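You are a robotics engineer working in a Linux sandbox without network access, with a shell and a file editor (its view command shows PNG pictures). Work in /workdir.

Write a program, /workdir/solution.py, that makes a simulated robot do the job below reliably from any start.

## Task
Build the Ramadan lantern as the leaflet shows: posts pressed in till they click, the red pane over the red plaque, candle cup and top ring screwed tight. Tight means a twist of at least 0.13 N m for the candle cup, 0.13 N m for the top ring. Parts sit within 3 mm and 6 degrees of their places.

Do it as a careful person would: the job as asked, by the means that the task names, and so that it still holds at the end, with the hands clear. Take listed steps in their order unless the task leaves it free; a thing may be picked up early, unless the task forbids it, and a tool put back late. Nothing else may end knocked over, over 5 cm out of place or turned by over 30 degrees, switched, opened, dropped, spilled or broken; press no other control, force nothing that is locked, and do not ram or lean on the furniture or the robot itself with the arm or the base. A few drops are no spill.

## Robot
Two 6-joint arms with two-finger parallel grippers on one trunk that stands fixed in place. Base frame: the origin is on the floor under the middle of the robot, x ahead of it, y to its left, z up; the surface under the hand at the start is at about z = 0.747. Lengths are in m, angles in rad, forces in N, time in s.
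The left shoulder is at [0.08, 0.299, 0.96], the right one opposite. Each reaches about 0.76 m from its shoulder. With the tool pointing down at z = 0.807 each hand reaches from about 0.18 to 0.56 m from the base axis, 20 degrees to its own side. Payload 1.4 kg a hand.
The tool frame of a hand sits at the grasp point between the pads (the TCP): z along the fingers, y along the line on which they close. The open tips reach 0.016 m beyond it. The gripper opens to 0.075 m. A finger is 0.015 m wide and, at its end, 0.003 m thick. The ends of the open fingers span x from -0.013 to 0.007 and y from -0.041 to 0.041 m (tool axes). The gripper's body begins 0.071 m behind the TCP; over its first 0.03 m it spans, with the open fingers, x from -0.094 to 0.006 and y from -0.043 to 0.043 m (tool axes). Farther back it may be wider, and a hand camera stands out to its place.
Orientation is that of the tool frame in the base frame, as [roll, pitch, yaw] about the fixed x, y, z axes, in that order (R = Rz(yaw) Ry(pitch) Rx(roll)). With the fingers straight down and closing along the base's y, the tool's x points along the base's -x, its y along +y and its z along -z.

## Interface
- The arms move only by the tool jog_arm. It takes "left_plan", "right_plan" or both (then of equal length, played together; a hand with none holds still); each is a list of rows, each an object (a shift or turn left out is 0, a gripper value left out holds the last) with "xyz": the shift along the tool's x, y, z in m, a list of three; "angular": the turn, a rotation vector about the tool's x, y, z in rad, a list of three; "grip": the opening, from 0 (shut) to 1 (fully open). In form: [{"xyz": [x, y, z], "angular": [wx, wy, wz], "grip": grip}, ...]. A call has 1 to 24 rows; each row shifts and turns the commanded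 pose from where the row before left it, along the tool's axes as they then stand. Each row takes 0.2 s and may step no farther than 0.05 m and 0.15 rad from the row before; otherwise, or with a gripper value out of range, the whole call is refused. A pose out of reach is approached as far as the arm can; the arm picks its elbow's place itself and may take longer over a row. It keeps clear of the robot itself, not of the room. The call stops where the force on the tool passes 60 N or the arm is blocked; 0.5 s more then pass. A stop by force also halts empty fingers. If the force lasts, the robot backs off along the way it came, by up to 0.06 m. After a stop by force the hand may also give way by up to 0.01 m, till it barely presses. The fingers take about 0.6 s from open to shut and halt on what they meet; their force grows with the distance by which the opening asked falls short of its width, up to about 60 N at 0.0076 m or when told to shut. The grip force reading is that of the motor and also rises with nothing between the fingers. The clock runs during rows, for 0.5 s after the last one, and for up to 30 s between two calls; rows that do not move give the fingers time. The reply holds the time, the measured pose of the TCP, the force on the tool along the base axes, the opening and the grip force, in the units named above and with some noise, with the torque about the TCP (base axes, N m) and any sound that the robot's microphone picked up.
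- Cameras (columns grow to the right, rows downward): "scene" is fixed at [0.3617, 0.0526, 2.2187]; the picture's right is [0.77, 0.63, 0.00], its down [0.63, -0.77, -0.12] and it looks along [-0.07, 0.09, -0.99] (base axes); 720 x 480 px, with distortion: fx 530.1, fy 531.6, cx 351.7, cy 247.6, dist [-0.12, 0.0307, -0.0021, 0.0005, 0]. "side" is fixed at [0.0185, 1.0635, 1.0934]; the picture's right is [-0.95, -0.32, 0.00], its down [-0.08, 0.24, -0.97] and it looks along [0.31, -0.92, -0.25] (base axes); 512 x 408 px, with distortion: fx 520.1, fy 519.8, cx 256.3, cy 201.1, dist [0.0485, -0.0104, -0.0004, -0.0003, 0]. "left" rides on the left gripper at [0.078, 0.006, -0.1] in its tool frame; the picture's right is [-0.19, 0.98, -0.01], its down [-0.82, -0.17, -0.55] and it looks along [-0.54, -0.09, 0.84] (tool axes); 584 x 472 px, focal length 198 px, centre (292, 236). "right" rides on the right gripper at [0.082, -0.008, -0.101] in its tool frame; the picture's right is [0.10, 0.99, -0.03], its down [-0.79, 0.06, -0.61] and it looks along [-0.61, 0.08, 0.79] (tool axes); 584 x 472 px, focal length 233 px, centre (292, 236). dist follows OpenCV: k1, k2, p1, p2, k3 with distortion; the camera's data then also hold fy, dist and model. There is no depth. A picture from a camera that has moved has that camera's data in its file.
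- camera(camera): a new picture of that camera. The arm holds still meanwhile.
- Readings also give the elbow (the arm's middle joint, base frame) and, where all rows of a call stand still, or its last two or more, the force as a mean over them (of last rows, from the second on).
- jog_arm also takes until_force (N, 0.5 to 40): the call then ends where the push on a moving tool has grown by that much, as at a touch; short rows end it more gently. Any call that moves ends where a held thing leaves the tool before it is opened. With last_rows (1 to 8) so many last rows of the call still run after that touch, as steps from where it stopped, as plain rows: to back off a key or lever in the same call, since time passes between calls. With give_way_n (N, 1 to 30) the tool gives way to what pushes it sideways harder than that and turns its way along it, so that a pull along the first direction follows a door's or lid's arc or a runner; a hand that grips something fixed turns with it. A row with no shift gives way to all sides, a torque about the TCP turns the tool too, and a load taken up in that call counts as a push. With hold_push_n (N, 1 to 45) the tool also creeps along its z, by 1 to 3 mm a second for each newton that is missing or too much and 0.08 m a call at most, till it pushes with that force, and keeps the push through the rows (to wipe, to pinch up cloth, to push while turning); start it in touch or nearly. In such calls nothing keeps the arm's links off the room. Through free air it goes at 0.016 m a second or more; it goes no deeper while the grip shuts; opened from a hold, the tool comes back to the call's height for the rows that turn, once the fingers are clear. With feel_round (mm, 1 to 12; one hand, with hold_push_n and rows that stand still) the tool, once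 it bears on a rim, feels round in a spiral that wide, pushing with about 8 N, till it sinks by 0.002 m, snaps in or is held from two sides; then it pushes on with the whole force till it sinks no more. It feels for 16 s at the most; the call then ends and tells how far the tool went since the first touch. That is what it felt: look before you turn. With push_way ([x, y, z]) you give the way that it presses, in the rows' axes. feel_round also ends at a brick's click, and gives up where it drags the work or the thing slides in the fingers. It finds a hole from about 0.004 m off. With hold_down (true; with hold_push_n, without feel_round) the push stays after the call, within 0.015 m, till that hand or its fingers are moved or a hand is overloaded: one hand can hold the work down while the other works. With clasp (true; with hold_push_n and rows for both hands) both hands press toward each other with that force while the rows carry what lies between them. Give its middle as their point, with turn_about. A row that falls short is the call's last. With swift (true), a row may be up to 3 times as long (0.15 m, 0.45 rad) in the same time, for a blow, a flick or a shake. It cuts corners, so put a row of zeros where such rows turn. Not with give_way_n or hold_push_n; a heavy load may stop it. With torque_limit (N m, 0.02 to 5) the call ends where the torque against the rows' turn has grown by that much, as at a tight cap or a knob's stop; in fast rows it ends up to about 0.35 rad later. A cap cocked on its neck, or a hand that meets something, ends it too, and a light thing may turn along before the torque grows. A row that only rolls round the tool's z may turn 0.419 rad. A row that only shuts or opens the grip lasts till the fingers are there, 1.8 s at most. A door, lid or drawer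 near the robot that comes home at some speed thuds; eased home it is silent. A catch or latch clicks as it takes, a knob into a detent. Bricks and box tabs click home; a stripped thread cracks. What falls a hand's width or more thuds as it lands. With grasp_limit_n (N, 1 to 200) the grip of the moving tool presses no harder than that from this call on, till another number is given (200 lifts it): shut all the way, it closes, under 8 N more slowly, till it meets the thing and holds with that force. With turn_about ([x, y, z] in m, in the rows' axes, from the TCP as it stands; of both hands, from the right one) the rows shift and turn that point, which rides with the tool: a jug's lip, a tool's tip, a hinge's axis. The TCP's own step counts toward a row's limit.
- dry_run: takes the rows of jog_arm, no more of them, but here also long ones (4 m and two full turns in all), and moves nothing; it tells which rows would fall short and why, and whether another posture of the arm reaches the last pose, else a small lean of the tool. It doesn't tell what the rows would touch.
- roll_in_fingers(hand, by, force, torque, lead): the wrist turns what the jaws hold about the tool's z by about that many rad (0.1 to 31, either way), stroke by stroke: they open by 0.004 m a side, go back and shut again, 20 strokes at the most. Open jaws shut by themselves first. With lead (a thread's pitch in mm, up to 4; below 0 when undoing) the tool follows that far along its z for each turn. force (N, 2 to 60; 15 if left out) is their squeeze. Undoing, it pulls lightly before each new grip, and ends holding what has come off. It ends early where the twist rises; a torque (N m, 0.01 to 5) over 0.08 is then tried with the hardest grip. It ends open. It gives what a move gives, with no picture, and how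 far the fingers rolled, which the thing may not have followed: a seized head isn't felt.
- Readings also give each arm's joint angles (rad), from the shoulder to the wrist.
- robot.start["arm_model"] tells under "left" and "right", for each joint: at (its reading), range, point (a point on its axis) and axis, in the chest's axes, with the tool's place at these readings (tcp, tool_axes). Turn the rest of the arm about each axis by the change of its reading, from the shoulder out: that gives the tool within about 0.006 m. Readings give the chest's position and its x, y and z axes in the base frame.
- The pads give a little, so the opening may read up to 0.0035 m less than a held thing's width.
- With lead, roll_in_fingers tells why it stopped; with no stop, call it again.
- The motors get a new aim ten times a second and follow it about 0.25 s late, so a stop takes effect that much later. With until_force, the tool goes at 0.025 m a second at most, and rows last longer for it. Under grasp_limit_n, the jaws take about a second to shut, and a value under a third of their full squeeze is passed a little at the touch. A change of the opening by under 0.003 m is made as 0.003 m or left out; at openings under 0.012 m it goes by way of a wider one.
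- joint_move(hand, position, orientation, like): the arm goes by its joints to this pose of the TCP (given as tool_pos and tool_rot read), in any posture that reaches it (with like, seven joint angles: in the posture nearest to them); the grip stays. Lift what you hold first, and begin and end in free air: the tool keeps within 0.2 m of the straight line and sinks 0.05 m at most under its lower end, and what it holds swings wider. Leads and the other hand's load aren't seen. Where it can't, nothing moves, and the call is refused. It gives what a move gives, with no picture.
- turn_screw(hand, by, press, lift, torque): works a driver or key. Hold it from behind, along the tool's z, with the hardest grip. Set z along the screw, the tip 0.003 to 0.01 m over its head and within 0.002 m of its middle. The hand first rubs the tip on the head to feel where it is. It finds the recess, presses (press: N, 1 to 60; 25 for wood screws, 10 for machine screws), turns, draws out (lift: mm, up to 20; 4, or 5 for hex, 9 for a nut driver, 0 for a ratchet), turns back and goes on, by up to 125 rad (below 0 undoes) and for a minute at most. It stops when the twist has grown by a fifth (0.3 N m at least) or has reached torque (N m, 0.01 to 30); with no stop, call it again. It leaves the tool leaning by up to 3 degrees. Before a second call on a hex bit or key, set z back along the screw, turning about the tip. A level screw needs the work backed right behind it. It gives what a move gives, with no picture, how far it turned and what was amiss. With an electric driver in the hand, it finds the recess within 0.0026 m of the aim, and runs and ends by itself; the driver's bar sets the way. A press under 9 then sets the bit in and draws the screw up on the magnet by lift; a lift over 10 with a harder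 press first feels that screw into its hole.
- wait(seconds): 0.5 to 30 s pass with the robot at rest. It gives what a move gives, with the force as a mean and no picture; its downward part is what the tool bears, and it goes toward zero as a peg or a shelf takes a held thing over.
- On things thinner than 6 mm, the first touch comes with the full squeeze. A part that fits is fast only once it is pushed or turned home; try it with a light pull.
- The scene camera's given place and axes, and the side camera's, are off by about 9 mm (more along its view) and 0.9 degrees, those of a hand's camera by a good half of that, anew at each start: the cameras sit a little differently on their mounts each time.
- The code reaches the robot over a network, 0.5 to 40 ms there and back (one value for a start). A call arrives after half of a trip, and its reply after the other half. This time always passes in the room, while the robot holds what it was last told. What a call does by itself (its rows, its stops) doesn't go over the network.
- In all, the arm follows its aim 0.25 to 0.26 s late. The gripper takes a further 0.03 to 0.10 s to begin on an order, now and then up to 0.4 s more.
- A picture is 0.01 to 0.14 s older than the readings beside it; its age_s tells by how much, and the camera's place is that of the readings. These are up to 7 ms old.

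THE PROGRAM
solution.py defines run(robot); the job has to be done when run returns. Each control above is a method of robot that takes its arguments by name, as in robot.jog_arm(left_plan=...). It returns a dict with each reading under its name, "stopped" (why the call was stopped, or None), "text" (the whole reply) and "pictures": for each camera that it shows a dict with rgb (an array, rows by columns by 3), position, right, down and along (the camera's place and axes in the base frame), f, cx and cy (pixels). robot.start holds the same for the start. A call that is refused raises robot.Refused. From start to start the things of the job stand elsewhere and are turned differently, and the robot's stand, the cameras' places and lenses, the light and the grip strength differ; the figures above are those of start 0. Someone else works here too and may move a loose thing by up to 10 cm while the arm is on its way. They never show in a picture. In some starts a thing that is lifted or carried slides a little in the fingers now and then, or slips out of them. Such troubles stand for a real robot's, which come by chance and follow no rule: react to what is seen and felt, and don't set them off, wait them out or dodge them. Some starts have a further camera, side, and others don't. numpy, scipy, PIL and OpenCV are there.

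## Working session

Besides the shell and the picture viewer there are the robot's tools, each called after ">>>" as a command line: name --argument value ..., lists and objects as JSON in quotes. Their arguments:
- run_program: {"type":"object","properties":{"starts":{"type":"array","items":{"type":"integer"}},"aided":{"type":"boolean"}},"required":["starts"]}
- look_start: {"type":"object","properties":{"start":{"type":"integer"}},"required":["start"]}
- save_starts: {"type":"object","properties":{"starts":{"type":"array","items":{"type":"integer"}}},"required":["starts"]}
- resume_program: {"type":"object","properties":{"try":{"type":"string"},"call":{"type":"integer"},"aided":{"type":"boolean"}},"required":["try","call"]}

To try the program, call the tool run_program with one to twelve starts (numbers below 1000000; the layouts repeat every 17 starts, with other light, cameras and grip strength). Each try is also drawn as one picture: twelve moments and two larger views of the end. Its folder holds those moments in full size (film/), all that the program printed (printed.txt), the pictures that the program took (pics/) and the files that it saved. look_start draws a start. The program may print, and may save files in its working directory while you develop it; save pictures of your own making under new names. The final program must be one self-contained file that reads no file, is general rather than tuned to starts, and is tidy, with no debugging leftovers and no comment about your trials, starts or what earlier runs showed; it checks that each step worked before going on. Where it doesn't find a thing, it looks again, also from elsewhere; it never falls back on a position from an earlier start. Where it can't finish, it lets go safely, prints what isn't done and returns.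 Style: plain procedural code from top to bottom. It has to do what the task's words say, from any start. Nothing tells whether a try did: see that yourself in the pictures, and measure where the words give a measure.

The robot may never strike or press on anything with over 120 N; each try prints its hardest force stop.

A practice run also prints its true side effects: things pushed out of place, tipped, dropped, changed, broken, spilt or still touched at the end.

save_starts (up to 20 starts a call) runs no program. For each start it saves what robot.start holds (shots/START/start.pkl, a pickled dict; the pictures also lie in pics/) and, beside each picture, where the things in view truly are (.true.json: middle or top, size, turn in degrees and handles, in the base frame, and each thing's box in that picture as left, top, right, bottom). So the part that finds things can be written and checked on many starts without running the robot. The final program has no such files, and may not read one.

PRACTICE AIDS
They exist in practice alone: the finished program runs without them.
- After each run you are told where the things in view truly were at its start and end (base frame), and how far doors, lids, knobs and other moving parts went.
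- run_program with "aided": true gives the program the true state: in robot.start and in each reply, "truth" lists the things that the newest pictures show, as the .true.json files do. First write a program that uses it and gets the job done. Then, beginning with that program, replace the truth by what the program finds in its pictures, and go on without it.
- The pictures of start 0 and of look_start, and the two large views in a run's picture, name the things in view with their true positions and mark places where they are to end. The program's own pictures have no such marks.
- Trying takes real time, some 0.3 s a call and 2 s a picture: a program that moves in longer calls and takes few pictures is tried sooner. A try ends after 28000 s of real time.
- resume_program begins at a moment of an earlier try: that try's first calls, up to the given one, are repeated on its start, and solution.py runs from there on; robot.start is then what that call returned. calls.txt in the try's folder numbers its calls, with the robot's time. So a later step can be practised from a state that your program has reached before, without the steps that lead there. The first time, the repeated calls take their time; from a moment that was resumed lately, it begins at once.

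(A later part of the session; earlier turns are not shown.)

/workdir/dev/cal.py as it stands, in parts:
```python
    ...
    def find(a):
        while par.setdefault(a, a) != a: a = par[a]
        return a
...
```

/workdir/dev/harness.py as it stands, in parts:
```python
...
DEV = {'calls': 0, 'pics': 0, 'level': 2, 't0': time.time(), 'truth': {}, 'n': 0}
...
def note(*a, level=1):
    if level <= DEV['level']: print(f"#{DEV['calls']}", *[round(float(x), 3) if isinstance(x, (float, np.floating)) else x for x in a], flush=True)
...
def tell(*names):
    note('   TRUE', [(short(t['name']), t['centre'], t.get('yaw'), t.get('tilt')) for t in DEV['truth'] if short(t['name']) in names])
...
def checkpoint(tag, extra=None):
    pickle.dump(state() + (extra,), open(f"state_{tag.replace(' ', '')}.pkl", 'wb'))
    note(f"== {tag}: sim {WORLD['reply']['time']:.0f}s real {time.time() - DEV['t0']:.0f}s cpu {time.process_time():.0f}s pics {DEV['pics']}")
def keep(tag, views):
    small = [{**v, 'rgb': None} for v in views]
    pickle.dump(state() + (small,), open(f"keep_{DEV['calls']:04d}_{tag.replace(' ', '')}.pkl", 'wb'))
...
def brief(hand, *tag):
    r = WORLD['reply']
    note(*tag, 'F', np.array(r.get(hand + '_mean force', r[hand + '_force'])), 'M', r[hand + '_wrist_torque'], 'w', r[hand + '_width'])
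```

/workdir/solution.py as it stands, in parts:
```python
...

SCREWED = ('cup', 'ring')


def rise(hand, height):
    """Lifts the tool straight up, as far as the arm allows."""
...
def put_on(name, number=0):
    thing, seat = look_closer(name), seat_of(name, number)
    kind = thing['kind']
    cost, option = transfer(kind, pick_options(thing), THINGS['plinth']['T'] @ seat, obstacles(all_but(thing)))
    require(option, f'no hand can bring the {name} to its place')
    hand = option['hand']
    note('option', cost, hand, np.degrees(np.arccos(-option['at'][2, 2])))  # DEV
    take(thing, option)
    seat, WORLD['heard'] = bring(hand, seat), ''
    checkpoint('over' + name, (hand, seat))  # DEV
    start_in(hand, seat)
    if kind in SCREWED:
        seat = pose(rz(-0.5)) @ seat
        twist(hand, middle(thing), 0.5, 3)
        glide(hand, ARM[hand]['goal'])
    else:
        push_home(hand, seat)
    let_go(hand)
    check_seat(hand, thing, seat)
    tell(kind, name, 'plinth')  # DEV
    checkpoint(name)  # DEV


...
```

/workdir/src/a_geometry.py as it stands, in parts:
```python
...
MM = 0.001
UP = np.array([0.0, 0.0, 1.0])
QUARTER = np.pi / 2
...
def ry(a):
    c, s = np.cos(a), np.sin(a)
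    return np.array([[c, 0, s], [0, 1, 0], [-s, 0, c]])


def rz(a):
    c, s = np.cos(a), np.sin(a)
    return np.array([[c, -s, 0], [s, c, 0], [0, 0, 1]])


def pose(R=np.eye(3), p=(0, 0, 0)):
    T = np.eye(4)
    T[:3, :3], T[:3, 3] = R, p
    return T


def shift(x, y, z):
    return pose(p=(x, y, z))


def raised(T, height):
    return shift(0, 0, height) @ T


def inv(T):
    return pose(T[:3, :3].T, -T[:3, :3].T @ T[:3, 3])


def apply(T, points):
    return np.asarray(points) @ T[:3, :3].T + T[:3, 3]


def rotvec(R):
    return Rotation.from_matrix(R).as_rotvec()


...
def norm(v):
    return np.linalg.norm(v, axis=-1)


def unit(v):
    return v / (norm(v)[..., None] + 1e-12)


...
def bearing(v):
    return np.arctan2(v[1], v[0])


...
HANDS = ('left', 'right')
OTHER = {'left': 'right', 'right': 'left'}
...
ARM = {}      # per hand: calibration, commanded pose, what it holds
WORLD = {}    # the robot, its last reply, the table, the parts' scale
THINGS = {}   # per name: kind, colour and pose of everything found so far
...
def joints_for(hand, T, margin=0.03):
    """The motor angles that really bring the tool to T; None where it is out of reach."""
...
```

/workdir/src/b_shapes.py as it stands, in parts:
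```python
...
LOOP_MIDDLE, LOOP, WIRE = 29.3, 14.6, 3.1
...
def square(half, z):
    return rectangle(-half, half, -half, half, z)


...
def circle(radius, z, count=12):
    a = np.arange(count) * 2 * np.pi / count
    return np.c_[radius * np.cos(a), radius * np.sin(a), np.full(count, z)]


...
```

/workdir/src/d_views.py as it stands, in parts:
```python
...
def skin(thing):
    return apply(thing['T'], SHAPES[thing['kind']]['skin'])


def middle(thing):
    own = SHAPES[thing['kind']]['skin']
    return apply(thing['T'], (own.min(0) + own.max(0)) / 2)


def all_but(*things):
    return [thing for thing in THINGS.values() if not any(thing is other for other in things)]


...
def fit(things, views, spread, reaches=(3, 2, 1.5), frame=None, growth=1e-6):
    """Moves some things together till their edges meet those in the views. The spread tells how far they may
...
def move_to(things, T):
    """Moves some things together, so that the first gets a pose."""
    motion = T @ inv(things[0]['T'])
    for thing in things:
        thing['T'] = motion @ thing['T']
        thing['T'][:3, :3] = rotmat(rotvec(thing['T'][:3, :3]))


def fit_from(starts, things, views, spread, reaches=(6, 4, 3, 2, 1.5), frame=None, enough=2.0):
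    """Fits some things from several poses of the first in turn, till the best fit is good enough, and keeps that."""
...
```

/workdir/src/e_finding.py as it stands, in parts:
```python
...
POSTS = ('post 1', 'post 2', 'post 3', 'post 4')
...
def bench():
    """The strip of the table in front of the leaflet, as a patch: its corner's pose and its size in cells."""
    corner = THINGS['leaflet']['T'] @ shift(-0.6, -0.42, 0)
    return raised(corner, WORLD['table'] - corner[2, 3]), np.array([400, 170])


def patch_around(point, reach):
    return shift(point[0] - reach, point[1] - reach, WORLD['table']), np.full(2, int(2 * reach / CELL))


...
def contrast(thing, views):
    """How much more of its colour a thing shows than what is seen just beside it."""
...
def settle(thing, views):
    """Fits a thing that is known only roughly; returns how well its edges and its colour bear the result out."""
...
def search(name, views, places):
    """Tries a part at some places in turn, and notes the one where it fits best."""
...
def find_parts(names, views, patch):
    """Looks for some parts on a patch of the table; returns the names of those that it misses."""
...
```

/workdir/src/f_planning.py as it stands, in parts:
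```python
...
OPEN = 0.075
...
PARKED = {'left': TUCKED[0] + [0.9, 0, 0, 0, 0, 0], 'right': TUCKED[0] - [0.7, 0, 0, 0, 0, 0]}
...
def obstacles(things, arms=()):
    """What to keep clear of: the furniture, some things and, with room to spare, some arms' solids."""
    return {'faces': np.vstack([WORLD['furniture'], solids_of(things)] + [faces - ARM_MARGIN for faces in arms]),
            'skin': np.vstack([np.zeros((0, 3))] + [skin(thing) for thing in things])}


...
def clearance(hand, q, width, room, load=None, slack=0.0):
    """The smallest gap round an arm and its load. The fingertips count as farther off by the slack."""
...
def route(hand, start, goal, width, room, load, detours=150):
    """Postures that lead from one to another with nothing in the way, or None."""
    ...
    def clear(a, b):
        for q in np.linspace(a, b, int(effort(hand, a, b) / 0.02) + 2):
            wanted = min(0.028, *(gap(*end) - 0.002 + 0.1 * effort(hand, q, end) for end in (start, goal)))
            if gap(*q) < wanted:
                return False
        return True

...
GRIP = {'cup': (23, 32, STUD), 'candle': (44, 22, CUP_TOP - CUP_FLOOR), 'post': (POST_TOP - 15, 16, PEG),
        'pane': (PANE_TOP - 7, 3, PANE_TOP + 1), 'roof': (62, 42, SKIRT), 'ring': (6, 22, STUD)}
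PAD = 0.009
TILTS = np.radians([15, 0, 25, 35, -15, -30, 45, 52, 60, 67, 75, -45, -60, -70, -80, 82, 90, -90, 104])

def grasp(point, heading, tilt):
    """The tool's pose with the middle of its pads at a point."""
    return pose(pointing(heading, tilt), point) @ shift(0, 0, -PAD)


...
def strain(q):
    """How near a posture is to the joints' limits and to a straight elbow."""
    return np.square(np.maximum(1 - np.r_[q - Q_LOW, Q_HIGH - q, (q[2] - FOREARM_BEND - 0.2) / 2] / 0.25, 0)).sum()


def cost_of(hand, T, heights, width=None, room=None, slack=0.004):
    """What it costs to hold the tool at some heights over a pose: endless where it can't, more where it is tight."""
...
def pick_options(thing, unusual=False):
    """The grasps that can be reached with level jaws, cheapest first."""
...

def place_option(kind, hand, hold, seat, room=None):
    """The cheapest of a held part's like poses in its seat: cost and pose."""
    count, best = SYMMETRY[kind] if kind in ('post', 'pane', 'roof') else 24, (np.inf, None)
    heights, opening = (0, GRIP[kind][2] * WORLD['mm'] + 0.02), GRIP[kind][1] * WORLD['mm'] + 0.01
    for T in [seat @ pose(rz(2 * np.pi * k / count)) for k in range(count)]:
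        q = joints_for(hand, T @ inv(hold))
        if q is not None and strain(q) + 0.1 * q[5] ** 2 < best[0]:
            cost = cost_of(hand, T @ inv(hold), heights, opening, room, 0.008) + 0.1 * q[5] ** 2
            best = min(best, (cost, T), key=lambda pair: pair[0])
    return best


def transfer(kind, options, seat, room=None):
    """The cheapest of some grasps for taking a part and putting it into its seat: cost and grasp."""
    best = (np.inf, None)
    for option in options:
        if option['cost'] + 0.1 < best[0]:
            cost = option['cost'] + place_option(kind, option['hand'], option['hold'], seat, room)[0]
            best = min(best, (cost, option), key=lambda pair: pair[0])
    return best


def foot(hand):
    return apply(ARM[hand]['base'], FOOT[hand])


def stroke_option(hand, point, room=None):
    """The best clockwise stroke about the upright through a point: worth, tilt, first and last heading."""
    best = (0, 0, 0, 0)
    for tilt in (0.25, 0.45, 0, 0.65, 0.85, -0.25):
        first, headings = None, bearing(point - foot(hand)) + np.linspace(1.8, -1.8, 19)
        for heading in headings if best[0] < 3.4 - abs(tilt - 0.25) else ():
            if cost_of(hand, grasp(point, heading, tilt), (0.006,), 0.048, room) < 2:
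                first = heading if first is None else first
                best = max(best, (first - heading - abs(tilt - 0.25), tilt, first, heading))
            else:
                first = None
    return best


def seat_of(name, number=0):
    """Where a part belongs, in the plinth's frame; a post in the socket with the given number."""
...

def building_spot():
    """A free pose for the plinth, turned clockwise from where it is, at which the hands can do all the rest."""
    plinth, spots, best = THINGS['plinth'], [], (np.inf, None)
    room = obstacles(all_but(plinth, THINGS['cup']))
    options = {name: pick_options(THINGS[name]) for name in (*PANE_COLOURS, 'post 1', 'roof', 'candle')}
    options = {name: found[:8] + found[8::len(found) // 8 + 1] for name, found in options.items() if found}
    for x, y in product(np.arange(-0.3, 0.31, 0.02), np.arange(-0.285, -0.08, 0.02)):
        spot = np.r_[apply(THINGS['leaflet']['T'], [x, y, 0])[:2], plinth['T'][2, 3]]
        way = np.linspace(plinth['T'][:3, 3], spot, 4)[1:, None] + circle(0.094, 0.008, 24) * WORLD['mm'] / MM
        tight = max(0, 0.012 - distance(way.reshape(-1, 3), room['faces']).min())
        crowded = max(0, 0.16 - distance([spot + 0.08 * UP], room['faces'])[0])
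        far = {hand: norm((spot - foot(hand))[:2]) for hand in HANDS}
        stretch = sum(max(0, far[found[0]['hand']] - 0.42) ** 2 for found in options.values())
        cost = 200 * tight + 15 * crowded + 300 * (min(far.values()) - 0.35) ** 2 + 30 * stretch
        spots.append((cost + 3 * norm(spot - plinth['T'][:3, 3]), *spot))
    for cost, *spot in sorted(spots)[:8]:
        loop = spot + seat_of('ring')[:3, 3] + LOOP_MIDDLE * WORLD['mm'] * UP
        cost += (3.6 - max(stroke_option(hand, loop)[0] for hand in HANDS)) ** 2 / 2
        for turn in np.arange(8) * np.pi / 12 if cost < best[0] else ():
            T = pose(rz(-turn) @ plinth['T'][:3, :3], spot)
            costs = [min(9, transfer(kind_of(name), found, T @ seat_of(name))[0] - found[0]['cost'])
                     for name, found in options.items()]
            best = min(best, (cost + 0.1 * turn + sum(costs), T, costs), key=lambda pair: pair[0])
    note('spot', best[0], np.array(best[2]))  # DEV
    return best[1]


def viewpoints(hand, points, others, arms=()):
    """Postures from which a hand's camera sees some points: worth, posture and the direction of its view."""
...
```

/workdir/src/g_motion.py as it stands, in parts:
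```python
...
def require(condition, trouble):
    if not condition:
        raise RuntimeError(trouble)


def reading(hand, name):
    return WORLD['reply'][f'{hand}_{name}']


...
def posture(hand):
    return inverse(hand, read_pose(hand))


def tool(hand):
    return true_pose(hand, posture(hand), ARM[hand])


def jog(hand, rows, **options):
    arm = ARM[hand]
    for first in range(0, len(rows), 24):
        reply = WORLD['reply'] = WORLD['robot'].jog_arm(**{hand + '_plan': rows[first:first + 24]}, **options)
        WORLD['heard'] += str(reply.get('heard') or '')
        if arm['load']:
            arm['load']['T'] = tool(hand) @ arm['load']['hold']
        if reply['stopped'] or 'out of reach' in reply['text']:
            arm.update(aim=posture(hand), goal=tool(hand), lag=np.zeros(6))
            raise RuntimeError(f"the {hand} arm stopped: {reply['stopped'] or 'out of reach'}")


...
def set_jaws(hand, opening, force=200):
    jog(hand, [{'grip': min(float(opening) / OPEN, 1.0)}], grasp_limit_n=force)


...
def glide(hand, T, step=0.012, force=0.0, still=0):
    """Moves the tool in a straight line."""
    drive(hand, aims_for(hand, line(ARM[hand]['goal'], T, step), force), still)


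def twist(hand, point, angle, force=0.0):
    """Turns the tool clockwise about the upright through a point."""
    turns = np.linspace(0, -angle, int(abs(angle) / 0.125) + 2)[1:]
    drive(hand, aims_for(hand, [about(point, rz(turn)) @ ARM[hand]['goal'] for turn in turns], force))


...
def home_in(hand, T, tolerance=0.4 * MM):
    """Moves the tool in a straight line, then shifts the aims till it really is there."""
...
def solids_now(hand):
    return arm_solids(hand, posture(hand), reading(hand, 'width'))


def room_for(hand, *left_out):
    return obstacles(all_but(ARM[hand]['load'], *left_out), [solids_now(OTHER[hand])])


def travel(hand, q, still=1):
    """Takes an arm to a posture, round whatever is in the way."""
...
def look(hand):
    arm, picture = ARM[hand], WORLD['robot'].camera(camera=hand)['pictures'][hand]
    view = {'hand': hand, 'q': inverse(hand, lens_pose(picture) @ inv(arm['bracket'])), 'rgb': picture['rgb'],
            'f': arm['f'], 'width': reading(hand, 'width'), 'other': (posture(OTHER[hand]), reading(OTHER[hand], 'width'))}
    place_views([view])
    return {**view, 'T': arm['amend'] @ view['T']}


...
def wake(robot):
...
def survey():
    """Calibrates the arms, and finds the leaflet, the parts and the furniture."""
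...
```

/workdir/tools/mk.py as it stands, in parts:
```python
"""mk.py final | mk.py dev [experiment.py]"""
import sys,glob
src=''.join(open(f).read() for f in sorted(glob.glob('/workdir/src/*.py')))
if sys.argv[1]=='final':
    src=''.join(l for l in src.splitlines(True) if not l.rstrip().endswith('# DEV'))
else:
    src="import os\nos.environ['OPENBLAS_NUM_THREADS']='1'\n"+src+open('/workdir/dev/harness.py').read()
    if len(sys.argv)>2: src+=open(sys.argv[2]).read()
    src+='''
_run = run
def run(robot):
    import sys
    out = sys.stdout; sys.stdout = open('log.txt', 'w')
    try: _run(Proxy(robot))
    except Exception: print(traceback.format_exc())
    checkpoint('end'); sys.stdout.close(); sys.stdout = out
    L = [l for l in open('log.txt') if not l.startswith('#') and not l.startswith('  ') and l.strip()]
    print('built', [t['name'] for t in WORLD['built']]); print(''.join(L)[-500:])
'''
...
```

```bash
cd /workdir && python3 - <<'E'
s=open('src/g_motion.py').read()
s=s.replace("""        if reply['stopped'] or 'out of reach' in reply['text']:
""","""        if 'left the tool' in str(reply['stopped']):
            arm['load'] = None
        if reply['stopped'] or 'out of reach' in reply['text']:
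""")
open('src/g_motion.py','w').write(s)
E
cat > src/h_steps.py <<'E'


# ---------------------------------------------------------------- looking closer

# How the lantern may have been shifted and turned on the table, and a load in the jaws.
LANTERN_ASIDE = [(aside, 0) for aside in circle(0.006, 0, 5)] + [((0, 0, 0), -0.13 * k) for k in range(-1, 11)]
LANTERN_ASIDE += list(product(circle(0.013, 0, 8), (0, 0.15, -0.15, -0.3)))
LOAD_ASIDE = list(product([(0, 0, 0), *circle(0.007, 0, 6)[:, [1, 2, 0]]], (0, 0.09, -0.09, 0.2, -0.2)))


def park(hand):
    travel(hand, PARKED[hand], 0)


def look_around(hand, points, others, count, known=(), steep=0):
    """Views of some points from sides as unlike each other, and some known ones, as the hand can find."""
    options, views, known = viewpoints(hand, points, others, [solids_now(OTHER[hand])]), [], list(known)
    if reading(hand, 'width') < 0.07:
        set_jaws(hand, OPEN)
    while options and len(views) < count:
        options.sort(key=lambda option: option[0] * abs(option[2][2]) ** steep
                     * min([1.5] + [norm(np.cross(option[2], way) * [1, 1, 3]) for way in known]))
        _, q, way = options.pop()
        if route(hand, posture(hand), q, OPEN, room_for(hand), None, 0):
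            travel(hand, q, 2)
            views.append(look(hand))
            known.append(way)
    require(views, f'the {hand} hand finds no place to look from')
    return views


def look_at(points, others, count, steep=0):
    """Views of some points from the nearer of the empty hands."""
    hands = sorted((hand for hand in HANDS if not ARM[hand]['load']), key=lambda hand: norm(points.mean(0) - foot(hand)))
    for hand in hands[1:]:
        park(hand)
    return look_around(hands[0], points, others, count, steep=steep)


def look_closer(name):
    """Fits a part to close views; tells whether it is about where it was thought to be."""
    thing = THINGS[name]
    views = look_at(skin(thing)[::3], all_but(thing), 3)
    before = thing['T']  # DEV
    score = settle(thing, views)
    note('closer', name, score, (thing['T'] - before)[:3, 3] * 1000, np.degrees(rotvec((thing['T'] @ inv(before))[:3, :3])))  # DEV
    keep('closer' + name, views)  # DEV
    return score > 0.62


def locate(name):
    """Looks for a part where it was last seen, then round that place, then all over the bench."""
    spots = list(apply(bench()[0], [(x, 0.25, 0) for x in (0.7, 0.45, 0.95, 0.2)]))
    if name in THINGS:
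        last = np.r_[middle(THINGS[name])[:2], WORLD['table']]
        spots = sorted([last, *spots], key=lambda spot: norm(spot - last))
        if skin(THINGS[name])[:, 2].min() < WORLD['table'] + 0.03 and look_closer(name):
            return THINGS[name]
    views = []
    for spot in spots:
        views += look_at(spot + circle(0.14, 0.02), [], 5, steep=2)
        keep('search' + name, views)  # DEV
        if not find_parts([name], views, patch_around(spot, 0.21)) and look_closer(name):
            return THINGS[name]
    require(False, f'the {name} is not to be seen')


def register(views):
    """Fits the lantern to each view in turn, and moves the earlier views along with it."""
    plinth = THINGS['plinth']
    for n, view in enumerate(views):
        before = plinth['T']
        level = pose(rz(bearing(before[:, 0])), [*before[:2, 3], WORLD['table']])
        starts = [before] + [level @ pose(rz(turn), aside) for aside, turn in LANTERN_ASIDE]
        score = fit_from(starts, WORLD['built'], [view], (4, 4, 2, 0.4, 0.4, 3), enough=0.76)
        note('   lantern', view['hand'], WORLD['tries'], score, (plinth['T'] - before)[:3, 3] * 1000, np.degrees(rotvec((plinth['T'] @ inv(before))[:3, :3])), level=2)  # DEV
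        for earlier in views[:n]:
            earlier['T'] = plinth['T'] @ inv(before) @ earlier['T']
            ARM[earlier['hand']]['amend'] = plinth['T'] @ inv(before) @ ARM[earlier['hand']]['amend']
    return views


def measure(hand):
    """Measures with both cameras how the load lies in the hand and where the lantern stands."""
    thing, views = ARM[hand]['load'], register([look(OTHER[hand]), look(hand)])
    pads = tool(hand) @ shift(0, 0, PAD)
    starts = [pads @ pose(ry(turn), aside) @ inv(pads) @ thing['T'] for aside, turn in LOAD_ASIDE]
    score = fit_from(starts, [thing], views, (2, 1.5, 2, 1.2, 3, 1.2), frame=pads, enough=0.62)
    D = inv(thing['hold']) @ inv(tool(hand)) @ thing['T']  # DEV
    note('   held', WORLD['tries'], score, D[:3, 3] * 1000, np.degrees(rotvec(D[:3, :3])), level=2)  # DEV
    keep('measure', views)  # DEV
    thing['hold'] = inv(tool(hand)) @ thing['T']


def misfit(thing, seat):
    """Where a part's foot is, seen from its seat."""
    return (inv(THINGS['plinth']['T'] @ seat) @ thing['T'])[:3, 3]


# ---------------------------------------------------------------- taking and placing

SCREWED = ('cup', 'ring')


def rise(hand, height):
    """Lifts the tool straight up, as far as the arm allows."""
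    T = ARM[hand]['goal']
    while height > 0 and joints_for(hand, raised(T, 0.005)) is not None:
        T, height = raised(T, 0.005), height - 0.005
    glide(hand, T)


def take(thing, option):
    hand, kind = option['hand'], thing['kind']
    park(OTHER[hand])
    set_jaws(hand, option['opening'])
    travel(hand, joints_for(hand, raised(thing['T'] @ option['at'], 0.035)), 2)
    views = [look(hand)]
    before = thing['T']  # DEV
    score = fit([thing], views, (3, 3, 1, 0.3, 0.3, 1), (6, 4, 3, 2))[0]
    note('pregrasp', score, contrast(thing, views), (thing['T'] - before)[:3, 3] * 1000)  # DEV
    keep('pregrasp', views)  # DEV
    require(score + min(contrast(thing, views), 0.3) > 0.45, f"the {thing['name']} is no longer there")
    T = thing['T'] @ option['at']
    home_in(hand, raised(T, 0.028), 1.5 * MM)
    home_in(hand, T, 0.8 * MM)
    set_jaws(hand, 0, 30 if kind in ('pane', 'candle') else 200)
    brief(hand, 'gripped', GRIP[kind][1] * WORLD['mm'])  # DEV
    require(abs(reading(hand, 'width') + 0.0008 - GRIP[kind][1] * WORLD['mm']) < 0.003, f"the {thing['name']} isn't in the jaws")
    thing['hold'], ARM[hand]['load'] = option['hold'], thing
    glide(hand, raised(T, 0.03), 0.004)
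    rise(hand, 0.1)


def bring(hand, seats):
    """Carries the load over the handiest of some seats, turned as suits the hand, and sets the other camera on it."""
    thing, plinth = ARM[hand]['load'], THINGS['plinth']
    park(OTHER[hand])
    cost, T = place_option(thing['kind'], hand, thing['hold'], [plinth['T'] @ seat for seat in seats], room_for(hand))
    require(cost < np.inf, f"the {thing['name']} can't be put in with this grip")
    travel(hand, joints_for(hand, raised(T @ inv(thing['hold']), GRIP[thing['kind']][2] * WORLD['mm'] + 0.02)))
    points = apply(thing['T'], np.vstack([square(0.01, 0.01), square(0.01, -0.015), square(0.03, -0.01)]))
    own = unit(points.mean(0) - (tool(hand) @ ARM[hand]['mount'])[:3, 3])
    look_around(OTHER[hand], points, all_but(thing), 1, [own])
    return inv(plinth['T']) @ T


def over(hand, seat, height):
    """The tool's pose that holds the load at a height over its seat."""
    return THINGS['plinth']['T'] @ raised(seat, height) @ inv(ARM[hand]['load']['hold'])


def start_in(hand, seat):
    """Sets the load into the mouth of its seat."""
    thing = ARM[hand]['load']
    mouth = GRIP[thing['kind']][2] * WORLD['mm']
    measure(hand)
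    home_in(hand, over(hand, seat, mouth + 0.005), MM)
    for tries in range(8):
        measure(hand)
        note('   at', misfit(thing, seat) * 1000 - [0, 0, mouth * 1000])  # DEV
        aside = shift(*rz(2.4 * tries)[:, 0] * 0.5 * MM * np.sqrt(tries)) @ seat
        home_in(hand, over(hand, aside, mouth + 0.002))
        glide(hand, over(hand, aside, mouth - 0.005), MM, still=1)
        brief(hand, '   tap', misfit(thing, seat) * 1000 - [0, 0, mouth * 1000])  # DEV
        measure(hand)
        note('   seen', misfit(thing, seat) * 1000 - [0, 0, mouth * 1000])  # DEV
        if misfit(thing, seat)[2] < mouth - 0.0025:
            return
        glide(hand, over(hand, seat, mouth + 0.004))
    require(False, f"the {thing['name']} doesn't go in")


def push_home(hand, seat):
    """Lowers the load to the bottom of its seat; a post is pressed till it clicks."""
    thing = ARM[hand]['load']
    for height in misfit(thing, seat)[2] * np.array([0.92, 0.8, 0.55, 0.25, 0] if thing['kind'] == 'pane' else [0]):
        glide(hand, over(hand, seat, height), 0.003)
        brief(hand, '   down', misfit(thing, seat) * 1000)  # DEV
        require(misfit(thing, seat)[2] < height + 0.005, f"the {thing['name']} sticks")
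    if thing['kind'] == 'post':
        for force in (6, 11, 17, 24, 32, 40, 48):
            if 'snap' not in WORLD['heard']:
                glide(hand, over(hand, seat, 0), force=force, still=1)
        glide(hand, over(hand, seat, 0))
        require('snap' in WORLD['heard'], f"the {thing['name']} doesn't click")


def let_go(hand):
    set_jaws(hand, reading(hand, 'width') + 0.012)
    ARM[hand]['load'] = None
    rise(hand, 0.04)


def check_seat(hand, thing, seat):
    """Looks whether a part that was let go sits in its seat; from then on it counts as part of the lantern."""
    views = register([look(OTHER[hand]), look(hand)])
    seated, highest = THINGS['plinth']['T'] @ seat, 0.0075 if thing['kind'] in SCREWED else 0.003
    score = fit_from([thing['T'], seated], [thing], views, (2, 2, 4, 2, 2, 2))
    off = inv(seated) @ thing['T']
    note('seated', thing['name'], score, off[:3, 3] * 1000, np.degrees(rotvec(off[:3, :3])))  # DEV
    keep('seated' + thing['name'], views)  # DEV
    require(score > 0.3 and norm(off[:2, 3]) < 0.003 and off[2, 3] < highest and off[2, 2] > np.cos(0.08),
            f"the {thing['name']} doesn't sit right")
    thing['T'] = raised(seated, off[2, 3] * (thing['kind'] in SCREWED))
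    WORLD['built'].append(thing)


def fetch(name, seats):
    """Takes a part, unless a hand has it already; returns that hand."""
    for hand in HANDS:
        if ARM[hand]['load']:
            return hand
    thing = locate(name)
    cost, option = transfer(thing['kind'], pick_options(thing), [THINGS['plinth']['T'] @ seat for seat in seats],
                            obstacles(all_but(thing)))
    require(option, f'no hand can bring the {name} to its place')
    note('option', cost, option['hand'], np.degrees(np.arccos(-option['at'][2, 2])))  # DEV
    take(thing, option)
    return option['hand']


def put_on(name):
    seats = seats_for(name)
    hand = fetch(name, seats)
    thing, seat, WORLD['heard'] = THINGS[name], bring(hand, seats), ''
    checkpoint('over' + name, (hand, seat))  # DEV
    start_in(hand, seat)
    if name in SCREWED:
        seat = pose(rz(-0.5)) @ seat
        twist(hand, middle(thing), 0.5, 3)
        glide(hand, ARM[hand]['goal'])
    else:
        push_home(hand, seat)
    let_go(hand)
    check_seat(hand, thing, seat)
    tell(thing['kind'], name, 'plinth')  # DEV


# ---------------------------------------------------------------- screwing

TIGHT = 0.25   # N m more than it takes to run a nut down; the job asks for 0.13


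def grip_point(thing):
    return apply(thing['T'], (GRIP['cup'][0] if thing['kind'] == 'cup' else LOOP_MIDDLE + 2) * WORLD['mm'] * UP)


def reach_for(hand, thing, heading, tilt):
    """Brings the open jaws round the cup or the ring on the lantern."""
    park(OTHER[hand])
    set_jaws(hand, STROKE_OPENING)
    travel(hand, joints_for(hand, raised(grasp(grip_point(thing), heading, tilt), 0.035)))
    register([look(hand)])
    glide(hand, grasp(grip_point(thing), heading, tilt), 0.008)


def get_hold(hand, thing, heading, tilt):
    views = register([look(hand)])
    before = thing['T']  # DEV
    score = fit([thing], views, (0.01, 0.01, 1, 0.01, 0.01, 5), frame=thing['T'])[0]
    note('   on stud', score, misfit(thing, seat_of(thing['name'])) * 1000, np.degrees(rotvec((thing['T'] @ inv(before))[:3, :3])))  # DEV
    keep('stud', views)  # DEV
    tell(thing['name'], 'plinth')  # DEV
    home_in(hand, grasp(grip_point(thing), heading, tilt), 0.8 * MM)
    set_jaws(hand, 0)
    require(reading(hand, 'width') > 0.002, f"the {thing['name']} isn't in the jaws")


def stroke(hand, thing, angle, torques):
    """Turns a nut by up to an angle, in short steps once the twist grows. A push keeps the plinth from turning along.
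    Returns how far it was turned and whether it is tight."""
    turned, excess = 0, [0, 0]
    while turned < angle - 0.01 and sum(excess[-2:]) < 2 * TIGHT:
        free = excess[-1] < 0.08
        step = min(0.37 if free else 0.05, angle - turned)
        twist(hand, grip_point(thing), step, 10 if free else 24)
        thing['T'], turned = thing['T'] @ pose(rz(-step)), turned + step
        torques.append(reading(hand, 'wrist_torque')[2])
        excess.append(torques[-1] - np.median(torques))
    note('stroke', hand, angle, torques[2 - len(excess):], reading(hand, 'width'), reading(hand, 'force'))  # DEV
    twist(hand, grip_point(thing), -0.1 * excess[-1])
    return turned - 0.1 * excess[-1], sum(excess[-2:]) >= 2 * TIGHT


def screw_tight(name):
    thing, torques = THINGS[name], [0.05] * 20
    room = obstacles(all_but(thing))
    (worth, tilt, first, last), hand = max((stroke_option(hand, grip_point(thing), room), hand) for hand in HANDS)
    note('strokes', hand, worth, tilt)  # DEV
    require(worth > 0, f'no hand can turn the {name}')
    heading = (first + last) / 2
    reach_for(hand, thing, heading, tilt)
    for _ in range(30):
        start = first - (first - bearing(thing['T'][:, 0])) % QUARTER * (name == 'ring')
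        twist(hand, grip_point(thing), heading - start)
        get_hold(hand, thing, start, tilt)
        turned, tight = stroke(hand, thing, start - last, torques)
        heading = start - turned
        set_jaws(hand, STROKE_OPENING)
        if tight:
            twist(hand, grip_point(thing), heading - (first + last) / 2)
            rise(hand, 0.04)
            register([look(hand)])
            tell(name, 'plinth', 'roof')  # DEV
            require(misfit(thing, seat_of(name))[2] < 0.0035, f'the {name} jams before it is down')
            return
    require(False, f"the {name} doesn't get tight")


def slide_plinth():
    """Slides the plinth by its cup to where the hands reach it well. It is turned clockwise only, which keeps the cup tight."""
    plinth, cup, spot = THINGS['plinth'], THINGS['cup'], building_spot()
    room, ways = obstacles(all_but(plinth, cup)), []
    for hand, tilt, turn in product(HANDS, (0.25, 0, 0.5, 0.75), np.linspace(-1.8, 1.8, 13)):
        heading = bearing(middle(cup) - foot(hand)) + turn
        at = inv(plinth['T']) @ grasp(grip_point(cup), heading, tilt)
        cost = sum(cost_of(hand, T @ at, (0, 0.036), STROKE_OPENING, room) for T in (plinth['T'], spot))
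        ways.append((cost + (tilt - 0.25) ** 2 + 0.02 * turn ** 2, hand, heading, tilt))
    cost, hand, heading, tilt = min(ways)
    note('slide', cost, hand, (spot - plinth['T'])[:3, 3] * 1000, rotvec((spot @ inv(plinth['T']))[:3, :3]))  # DEV
    if cost < np.inf:
        reach_for(hand, cup, heading, tilt)
        get_hold(hand, cup, heading, tilt)
        glide(hand, spot @ inv(plinth['T']) @ ARM[hand]['goal'], 0.006)
        move_to(WORLD['built'], spot)
        home_in(hand, ARM[hand]['goal'], 2 * MM)
        let_go(hand)
        register([look(hand)])
        tell('cup', 'plinth')  # DEV


# ---------------------------------------------------------------- the job

def back_off():
    """Opens the hands that carry nothing, and lifts the hands clear."""
    for hand in HANDS:
        if ARM[hand]['load']:
            rise(hand, 0.12)
        elif clearance(hand, posture(hand), reading(hand, 'width'), obstacles(THINGS.values())) < 0.02:
            let_go(hand)


def persist(step, *arguments):
    """Does a step, and begins it anew if something goes wrong."""
    for _ in range(DEV['retries']):
        try:
            return step(*arguments)
        except (RuntimeError, WORLD['robot'].Refused) as trouble:
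            print(f'Trying again: {trouble}.')
            checkpoint(f"trouble{DEV['calls']}")  # DEV
            back_off()
    return step(*arguments)


def build():
    posts = sorted(POSTS, key=lambda name: min(norm(middle(THINGS[name]) - foot(hand)) for hand in HANDS) if name in THINGS else 1)
    for name in ('cup', 'candle', *posts, *WORLD['panes'], 'roof', 'ring'):
        if name in WORLD.setdefault('done', []): continue  # DEV
        if not any(t['name'] == name for t in WORLD['built']):  # DEV
            persist(put_on, name)
            checkpoint('on' + name)  # DEV
        if name in SCREWED:
            persist(screw_tight, name)
        if name == 'cup':
            persist(slide_plinth)
        WORLD['done'].append(name)
        checkpoint(name)  # DEV


def run(robot):
    wake(robot)
    survey()
    checkpoint('survey')  # DEV
    build()
    for hand in HANDS:
        park(hand)
E
python3 - <<'E'
s=open('/workdir/src/f_planning.py').read()
s=s.replace('''def place_option(kind, hand, hold, seat, room=None):
    """The cheapest of a held part's like poses in its seat: cost and pose."""''','''def place_option(kind, hand, hold, seats, room=None):
    """The cheapest of a held part's like poses in some seats, the far ones first: cost and pose."""''')
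s=s.replace("""    for T in [seat @ pose(rz(2 * np.pi * k / count)) for k in range(count)]:
        q = joints_for(hand, T @ inv(hold))
        if q is not None and strain(q) + 0.1 * q[5] ** 2 < best[0]:
            cost = cost_of(hand, T @ inv(hold), heights, opening, room, 0.008) + 0.1 * q[5] ** 2
            best = min(best, (cost, T), key=lambda pair: pair[0])
""","""    for T in [seat @ pose(rz(2 * np.pi * k / count)) for seat in seats for k in range(count)]:
        q = joints_for(hand, T @ inv(hold))
        cost = np.inf if q is None else 0.1 * q[5] ** 2 + 0.06 / norm(T[:3, 3] - foot(hand))
        if cost < np.inf and cost + strain(q) < best[0]:
            turns = (0, -FIRST_TURN) if kind in SCREWED else (0,)
            cost += max(cost_of(hand, T @ pose(rz(turn)) @ inv(hold), heights, opening, room, 0.008) for turn in turns)
            best = min(best, (cost, T), key=lambda pair: pair[0])
""")
s=s.replace("def transfer(kind, options, seat, room=None):","def transfer(kind, options, seats, room=None):").replace("putting it into its seat: cost","putting it into a seat: cost").replace("option['hold'], seat, room)[0]","option['hold'], seats, room)[0]")
s=s.replace("found, T @ seat_of(name))","found, [T @ seat_of(name)])")
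s=s.replace("(0.006,), 0.048, room)","(0.006,), STROKE_OPENING, room)")
s=s.replace("PAD = 0.009\n","SCREWED = ('cup', 'ring')\nPAD, STROKE_OPENING, FIRST_TURN = 0.009, 0.052, 0.4\n")
s=s.replace('''def building_spot():''','''def seats_for(name):
    """The seats that are still free for a part."""
    seats = [seat_of(name, number) for number in range(4 if name in POSTS else 1)]
    taken = [inv(THINGS['plinth']['T']) @ thing['T'] for thing in WORLD['built'] if thing['kind'] == 'post']
    return [seat for seat in seats if all(norm((seat - T)[:3, 3]) > 0.02 for T in taken)]


def building_spot():''')
open('/workdir/src/f_planning.py','w').write(s)
s=open('/workdir/src/h_steps.py').read()
s=s.replace("SCREWED = ('cup', 'ring')\n\n\n","").replace("pose(rz(-0.5)) @ seat","pose(rz(-FIRST_TURN)) @ seat").replace("middle(thing), 0.5, 3)","middle(thing), FIRST_TURN, 3)")
open('/workdir/src/h_steps.py','w').write(s)
s=open('/workdir/dev/harness.py').read()
s=s.replace("'n': 0}","'n': 0, 'retries': 1}")
open('/workdir/dev/harness.py','w').write(s)
E
cd /workdir; python3 tools/mk.py dev
```

```text
(no output)
```

>>> run_program --starts '[19,34]' --aided true

```text
start 19: the program ran to its end; ended at 1400 s after 993 calls; force stops 0; side effects: none; picture: runs/029_start19/film.png
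truly, at the start (base frame, m): lantern plinth middle [0.471, 0.037, 0.762], turned 42.0 degrees; lantern candle middle [0.556, -0.297, 0.791], turned 171.0 degrees; red glass pane middle [0.482, -0.377, 0.814], turned 90.0 degrees; yellow glass pane middle [0.369, -0.406, 0.814], turned -63.0 degrees; green glass pane middle [0.423, -0.371, 0.814], turned -93.0 degrees; blue glass pane middle [0.338, -0.401, 0.814], turned 107.0 degrees; lantern roof middle [0.348, -0.223, 0.804], turned 58.0 degrees; candle cup middle [0.596, 0.351, 0.775], turned -44.0 degrees; corner post middle [0.365, 0.396, 0.822], turned -95.0 degrees; corner post middle [0.353, 0.3, 0.821], turned -84.0 degrees; corner post middle [0.416, 0.401, 0.821], turned -177.0 degrees; corner post middle [0.417, 0.342, 0.821], turned 91.0 degrees; top ring middle [0.507, 0.298, 0.767], turned -34.0 degrees; pane board middle [0.426, -0.326, 0.763], turned -76.0 degrees; small yellow t-shirt middle [0.498, 0.558, 0.784], its own corners (two of the hem, then the upper outer ends) [[0.574, 0.502, 0.752], [0.398, 0.489, 0.756], [0.43, 0.557, 0.752], [0.519, 0.56, 0.752]], the middle of its top edge [0.434, 0.578, 0.753], 18% lying open; washing tub middle [0.505, 0.548, 0.789], turned -2.0 degrees
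truly, at the end (base frame, m): lantern plinth middle [0.343, -0.013, 0.762], turned -21.0 degrees; lantern candle middle [0.344, -0.012, 0.815], turned -114.0 degrees; red glass pane middle [0.329, -0.053, 0.823], turned 159.0 degrees; yellow glass pane middle [0.383, -0.028, 0.823], turned 69.0 degrees; green glass pane middle [0.358, 0.027, 0.823], turned -21.0 degrees; blue glass pane middle [0.303, 0.002, 0.823], turned -111.0 degrees; lantern roof middle [0.344, -0.013, 0.916], turned 69.0 degrees; candle cup middle [0.344, -0.013, 0.785], turned -36.0 degrees; corner post middle [0.369, -0.068, 0.819], turned -110.0 degrees; corner post middle [0.399, 0.012, 0.819], turned -109.0 degrees; corner post middle [0.289, -0.038, 0.819], turned 71.0 degrees; corner post middle [0.319, 0.042, 0.819], turned -20.0 degrees; top ring middle [0.344, -0.013, 0.975], turned 127.0 degrees; pane board middle [0.426, -0.326, 0.763], turned -76.0 degrees; small yellow t-shirt middle [0.498, 0.558, 0.784], its own corners (two of the hem, then the upper outer ends) [[0.574, 0.502, 0.752], [0.398, 0.489, 0.756], [0.43, 0.557, 0.752], [0.519, 0.56, 0.752]], the middle of its top edge [0.434, 0.578, 0.753], 18% lying open; washing tub middle [0.505, 0.548, 0.789], turned -2.0 degrees
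built ['plinth', 'cup', 'candle', 'post 2', 'post 4', 'post 1', 'post 3', 'green', 'blue', 'yellow', 'red', 'roof', 'ring']

start 34: the program ran to its end; ended at 1504 s after 1122 calls; force stops 0; side effects: none; picture: runs/029_start34/film.png
truly, at the start (base frame, m): lantern plinth middle [0.357, 0.129, 0.761], turned 100.0 degrees; lantern candle middle [0.394, -0.147, 0.788], turned -9.0 degrees; red glass pane middle [0.232, -0.193, 0.809], turned -107.0 degrees; blue glass pane middle [0.422, -0.215, 0.809], turned 86.0 degrees; yellow glass pane middle [0.331, -0.239, 0.809], turned 83.0 degrees; green glass pane middle [0.309, -0.222, 0.809], turned -100.0 degrees; lantern roof middle [0.287, -0.075, 0.8], turned 28.0 degrees; candle cup middle [0.265, 0.347, 0.773], turned -63.0 degrees; corner post middle [0.239, 0.555, 0.816], turned -89.0 degrees; corner post middle [0.242, 0.469, 0.815], turned -99.0 degrees; corner post middle [0.292, 0.574, 0.815], turned 98.0 degrees; corner post middle [0.328, 0.484, 0.815], turned 78.0 degrees; top ring middle [0.4, 0.589, 0.76], turned 20.0 degrees; post board middle [0.345, 0.463, 0.758], turned -89.0 degrees; pane board middle [0.355, -0.173, 0.762], turned -97.0 degrees; lantern leaflet middle [0.604, 0.169, 0.88], turned -89.0 degrees
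truly, at the end (base frame, m): lantern plinth middle [0.338, 0.103, 0.761], turned 151.0 degrees; lantern candle middle [0.337, 0.103, 0.81], turned -23.0 degrees; red glass pane middle [0.357, 0.137, 0.818], turned -29.0 degrees; blue glass pane middle [0.303, 0.122, 0.818], turned 61.0 degrees; lantern roof middle [0.338, 0.103, 0.904], turned 60.0 degrees; candle cup middle [0.338, 0.103, 0.782], turned 145.0 degrees; corner post middle [0.392, 0.118, 0.814], turned -28.0 degrees; corner post middle [0.323, 0.156, 0.814], turned -31.0 degrees; corner post middle [0.284, 0.087, 0.814], turned 151.0 degrees; corner post middle [0.353, 0.049, 0.814], turned 59.0 degrees; top ring middle [0.338, 0.103, 0.958], turned -37.0 degrees; post board middle [0.343, 0.462, 0.758], turned -89.0 degrees; small yellow t-shirt middle [0.327, 0.738, 0.784], its own corners (two of the hem, then the upper outer ends) [[0.408, 0.69, 0.753], [0.234, 0.661, 0.756], [0.26, 0.731, 0.752], [0.348, 0.742, 0.752]], the middle of its top edge [0.261, 0.752, 0.753], 18% lying open; washing tub middle [0.335, 0.729, 0.789], turned 3.0 degrees
built ['plinth', 'cup', 'candle', 'post 3', 'post 4', 'post 1', 'post 2', 'yellow', 'green', 'blue', 'red', 'roof', 'ring']
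Trying again: the ring isn't in the jaws.
```

View /workdir/runs/029_start19/film.png

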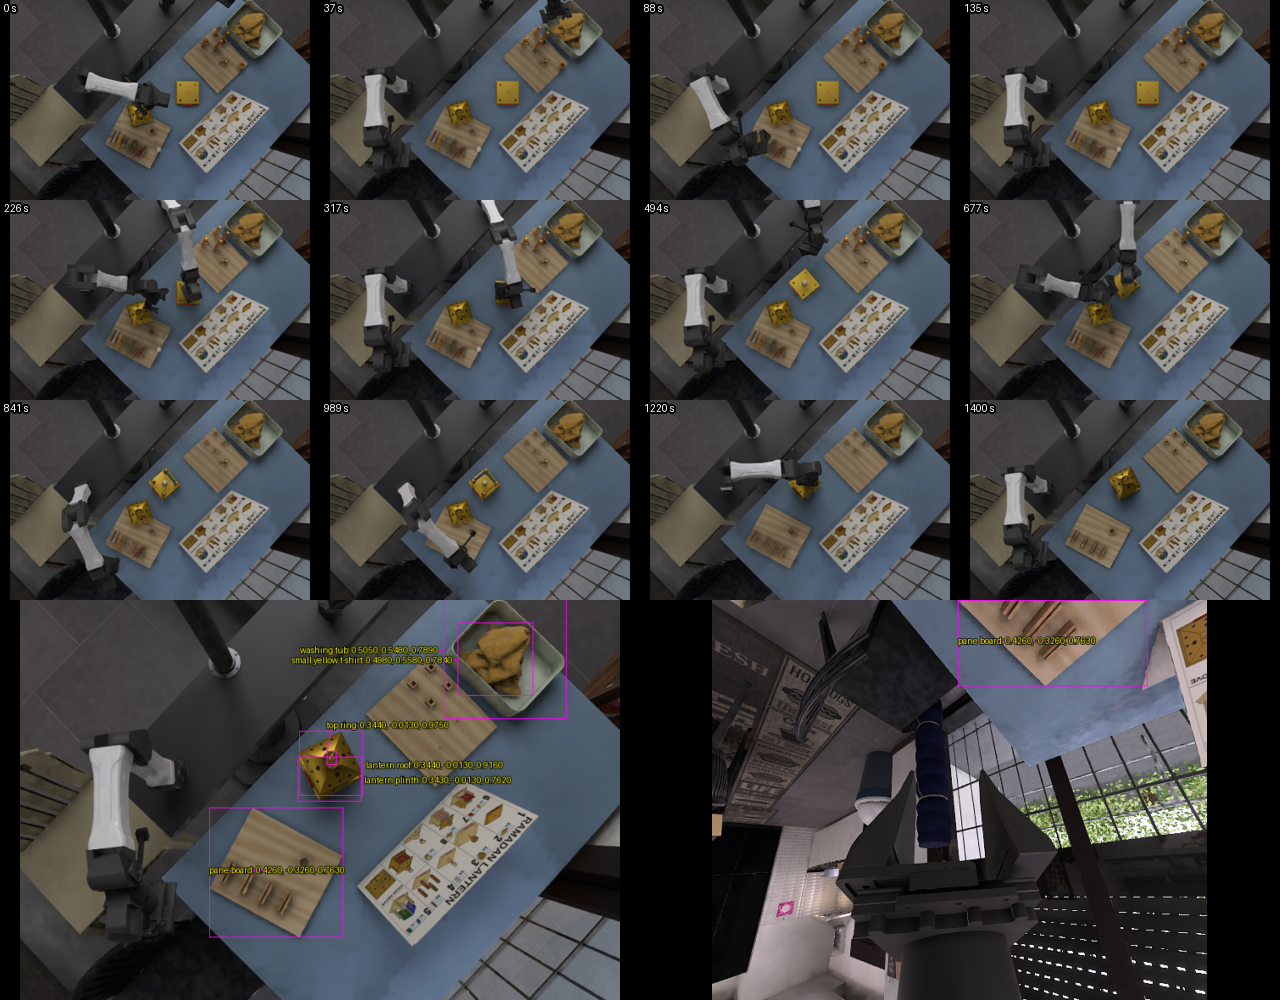

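```bash
cd /workdir; cat > tools/lg.py <<'E'
"""compact digest of a run's log"""
import sys,re,glob
for d in sorted(sum([glob.glob(f'/workdir/runs/{a}*') for a in sys.argv[1:]],[])):
    print('=====',d.split('/')[-1]);cur=[];lan=[];held=[];taps=0;st=[];fmax=0
    for l in open(d+'/log.txt'):
        w=l.replace('[',' ').replace(']',' ').split()
        if not w: continue
        if not l.startswith('#'):
            if not l.startswith('  ') and 'Traceback' not in l: cur.append('!!'+l.strip()[:110])
            continue
        k=w[1]
        if k=='closer': cur.append('cl'+[x for x in w[2:] if '.' in x][0][:4])
        elif k=='option': cur.append(f'{w[3][0]}{float(w[4]):.0f}/{w[2][:4]}')
        elif k=='pregrasp': cur.append(f'pg{w[2][:4]}+{w[3][:4]}')
        elif k=='gripped': cur.append('w'+w[-1][2:])
        elif k=='lantern': lan.append((float(w[4]),int(w[3])))
        elif k=='held': held.append((float(w[3]),int(w[2])))
        elif k=='tap': taps+=1
        elif k=='seated':
            v=[x for x in w[2:] if '.' in x];cur.append('seat'+v[0][:4]+' z'+v[3])
        elif k=='stroke': st.append(l)
        elif k=='strokes': cur.append(' '.join(w[1:]))
        elif k=='>>' and 'snap' not in l: cur.append('>>'+l[10:70].strip())
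        elif k=='==':
            if w[2].startswith(('over','on','trouble')): continue
            if st: cur.append(f"{len(st)} strokes "+' '.join(re.search(r'\[(.*?)\]',st[-1]).group(1).replace(',','').split()[-6:]))
            if lan: cur.append('lan %.2f/%d'%(min(lan)[0],max(t for _,t in lan)))
            if held: cur.append('held %.2f/%d taps %d F%.0f'%(min(held)[0],max(t for _,t in held),taps,fmax))
            i=w.index('sim');print(w[0],' '.join(w[2:i]),w[i+1],(w[i+3]+' '+w[i+5] if w[2]=='end:' else ''),' '.join(cur));cur=[];lan=[];held=[];taps=0;st=[];fmax=0
        if 'F' in w and k in('tap','down'): i=w.index('F');fmax=max(fmax,*[abs(float(x)) for x in w[i+1:i+4]])
E
python3 tools/lg.py 029
```

```text
===== 029_start19
#88 survey: 135s  
#312 cup: 433s  cl1.09 l25/0.15 pg0.80+0.88 w032 seat0.74 z3.88 strokes left 3.6 0.25 7 strokes 0.08 0.2 0.26 0.39 lan 0.74/2 held 0.62/1 taps 5 F3
#352 candle: 490s  cl0.97 r15/0.13 pg0.72+0.31 w021 seat0.79 z0.95 lan 0.80/0 held 0.71/0 taps 1 F2
#398 post 2: 546s  cl1.08 l15/0.15 pg0.84+0.46 w016 seat0.83 z0.76 lan 0.75/1 held 0.77/0 taps 1 F4
#451 post 4: 623s  cl0.97 l15/0.16 pg0.75+0.33 w016 seat0.82 z0.47 lan 0.80/0 held 0.83/0 taps 1 F6
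#496 post 1: 684s  cl1.12 l15/0.18 pg0.82+0.79 w016 seat0.86 z0.14 lan 0.84/0 held 0.83/0 taps 1 F2
#543 post 3: 750s  cl1.11 l15/0.18 pg0.82+0.70 w016 seat0.86 z0.69 lan 0.74/2 held 0.77/0 taps 1 F7
#591 green: 820s  cl1.09 r35/0.58 pg0.71+0.76 w002 seat0.80 z-1.01 lan 0.78/0 held 0.76/0 taps 1 F2
#635 blue: 892s  cl0.97 r15/1.12 pg0.84+0.56 w002 seat0.81 z-1.01 lan 0.82/4 held 0.84/0 taps 1 F2
#677 yellow: 962s  cl1.10 r25/0.44 pg0.79+0.62 w002 seat0.86 z-0.24 lan 0.80/0 held 0.78/0 taps 1 F4
#725 red: 1032s  cl0.98 r25/0.47 pg0.75+0.53 w002 seat0.8 z-0.2 lan 0.70/5 held 0.81/0 taps 1 F3
#761 roof: 1079s  cl0.95 r15/0.14 pg0.78+0.57 w041 seat0.65 z0.67 lan 0.71/5 held 0.67/0 taps 1 F1
#992 ring: 1395s  cl0.89 l67/3.05 pg0.69+0.69 w022 seat0.58 z3.15 strokes right 2.6 0.45 14 strokes 0.42 0.2 lan 0.57/49 held 0.48/34 taps 3 F2
#993 end: 1400s 2107s 215s 
===== 029_start34
#88 survey: 135s  
#299 cup: 433s  cl0.93 l15/0.15 pg0.76+0.59 w029 seat0.71 z4.12 strokes left 3.6 0.25 8 strokes 0.02 0.19 0.15 0.13 0.25 0.4 lan 0.69/7 held 0.71/0 taps 1 F1
#344 candle: 489s  cl0.90 r15/0.15 pg0.51+0.24 w02 seat0.77 z1.52 lan 0.81/0 held 0.66/0 taps 1 F3
#391 post 3: 553s  cl0.99 l15/0.18 pg0.81+0.45 w014 seat0.85 z0.96 lan 0.80/0 held 0.83/0 taps 1 F2
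#489 post 4: 658s  cl0.91 l15/0.18 pg0.81+0.21 w014 seat0.85 z0.94 lan 0.66/9 held 0.66/0 taps 6 F10
#543 post 1: 732s  cl0.95 l15/0.19 pg0.84+0.78 w014 seat0.80 z0.42 lan 0.63/49 held 0.76/0 taps 2 F9
#588 post 2: 791s  cl1.08 l15/0.22 pg0.83+0.60 w014 seat0.80 z0.15 lan 0.82/0 held 0.70/0 taps 1 F5
#635 yellow: 852s  cl1.07 r25/0.94 pg0.77+0.38 w002 seat0.84 z-1.12 lan 0.83/0 held 0.69/0 taps 1 F3
#686 green: 925s  cl1.07 r25/0.43 pg0.75+0.66 w002 seat0.82 z-0.32 lan 0.81/5 held 0.81/0 taps 1 F2
#736 blue: 999s  cl0.93 r35/0.89 pg0.76+0.27 w002 seat0.80 z-0.99 lan 0.79/4 held 0.81/0 taps 1 F5
#790 red: 1076s  cl1.09 l25/0.48 pg0.75+0.33 w002 seat0.65 z1.68 lan 0.77/0 held 0.79/0 taps 1 F5
#847 roof: 1141s  cl0.86 r25/0.13 pg0.65+0.42 w038 seat0.68 z0.74 lan 0.76/0 held 0.64/0 taps 2 F3
#1121 ring: 1500s  cl0.78 l67/1.67 pg0.46+0.68 w03 !!Trying again: the ring isn't in the jaws. cl0.83 l67/1.67 pg0.51+0.68 w02 seat0.49 z3.34 strokes left 3.6 0.25 9 strokes 0.18 0.23 0.26 0.26 0.22 0.49 lan 0.56/49 held 0.52/32 taps 1 F4
#1122 end: 1504s 2294s 205s 
```

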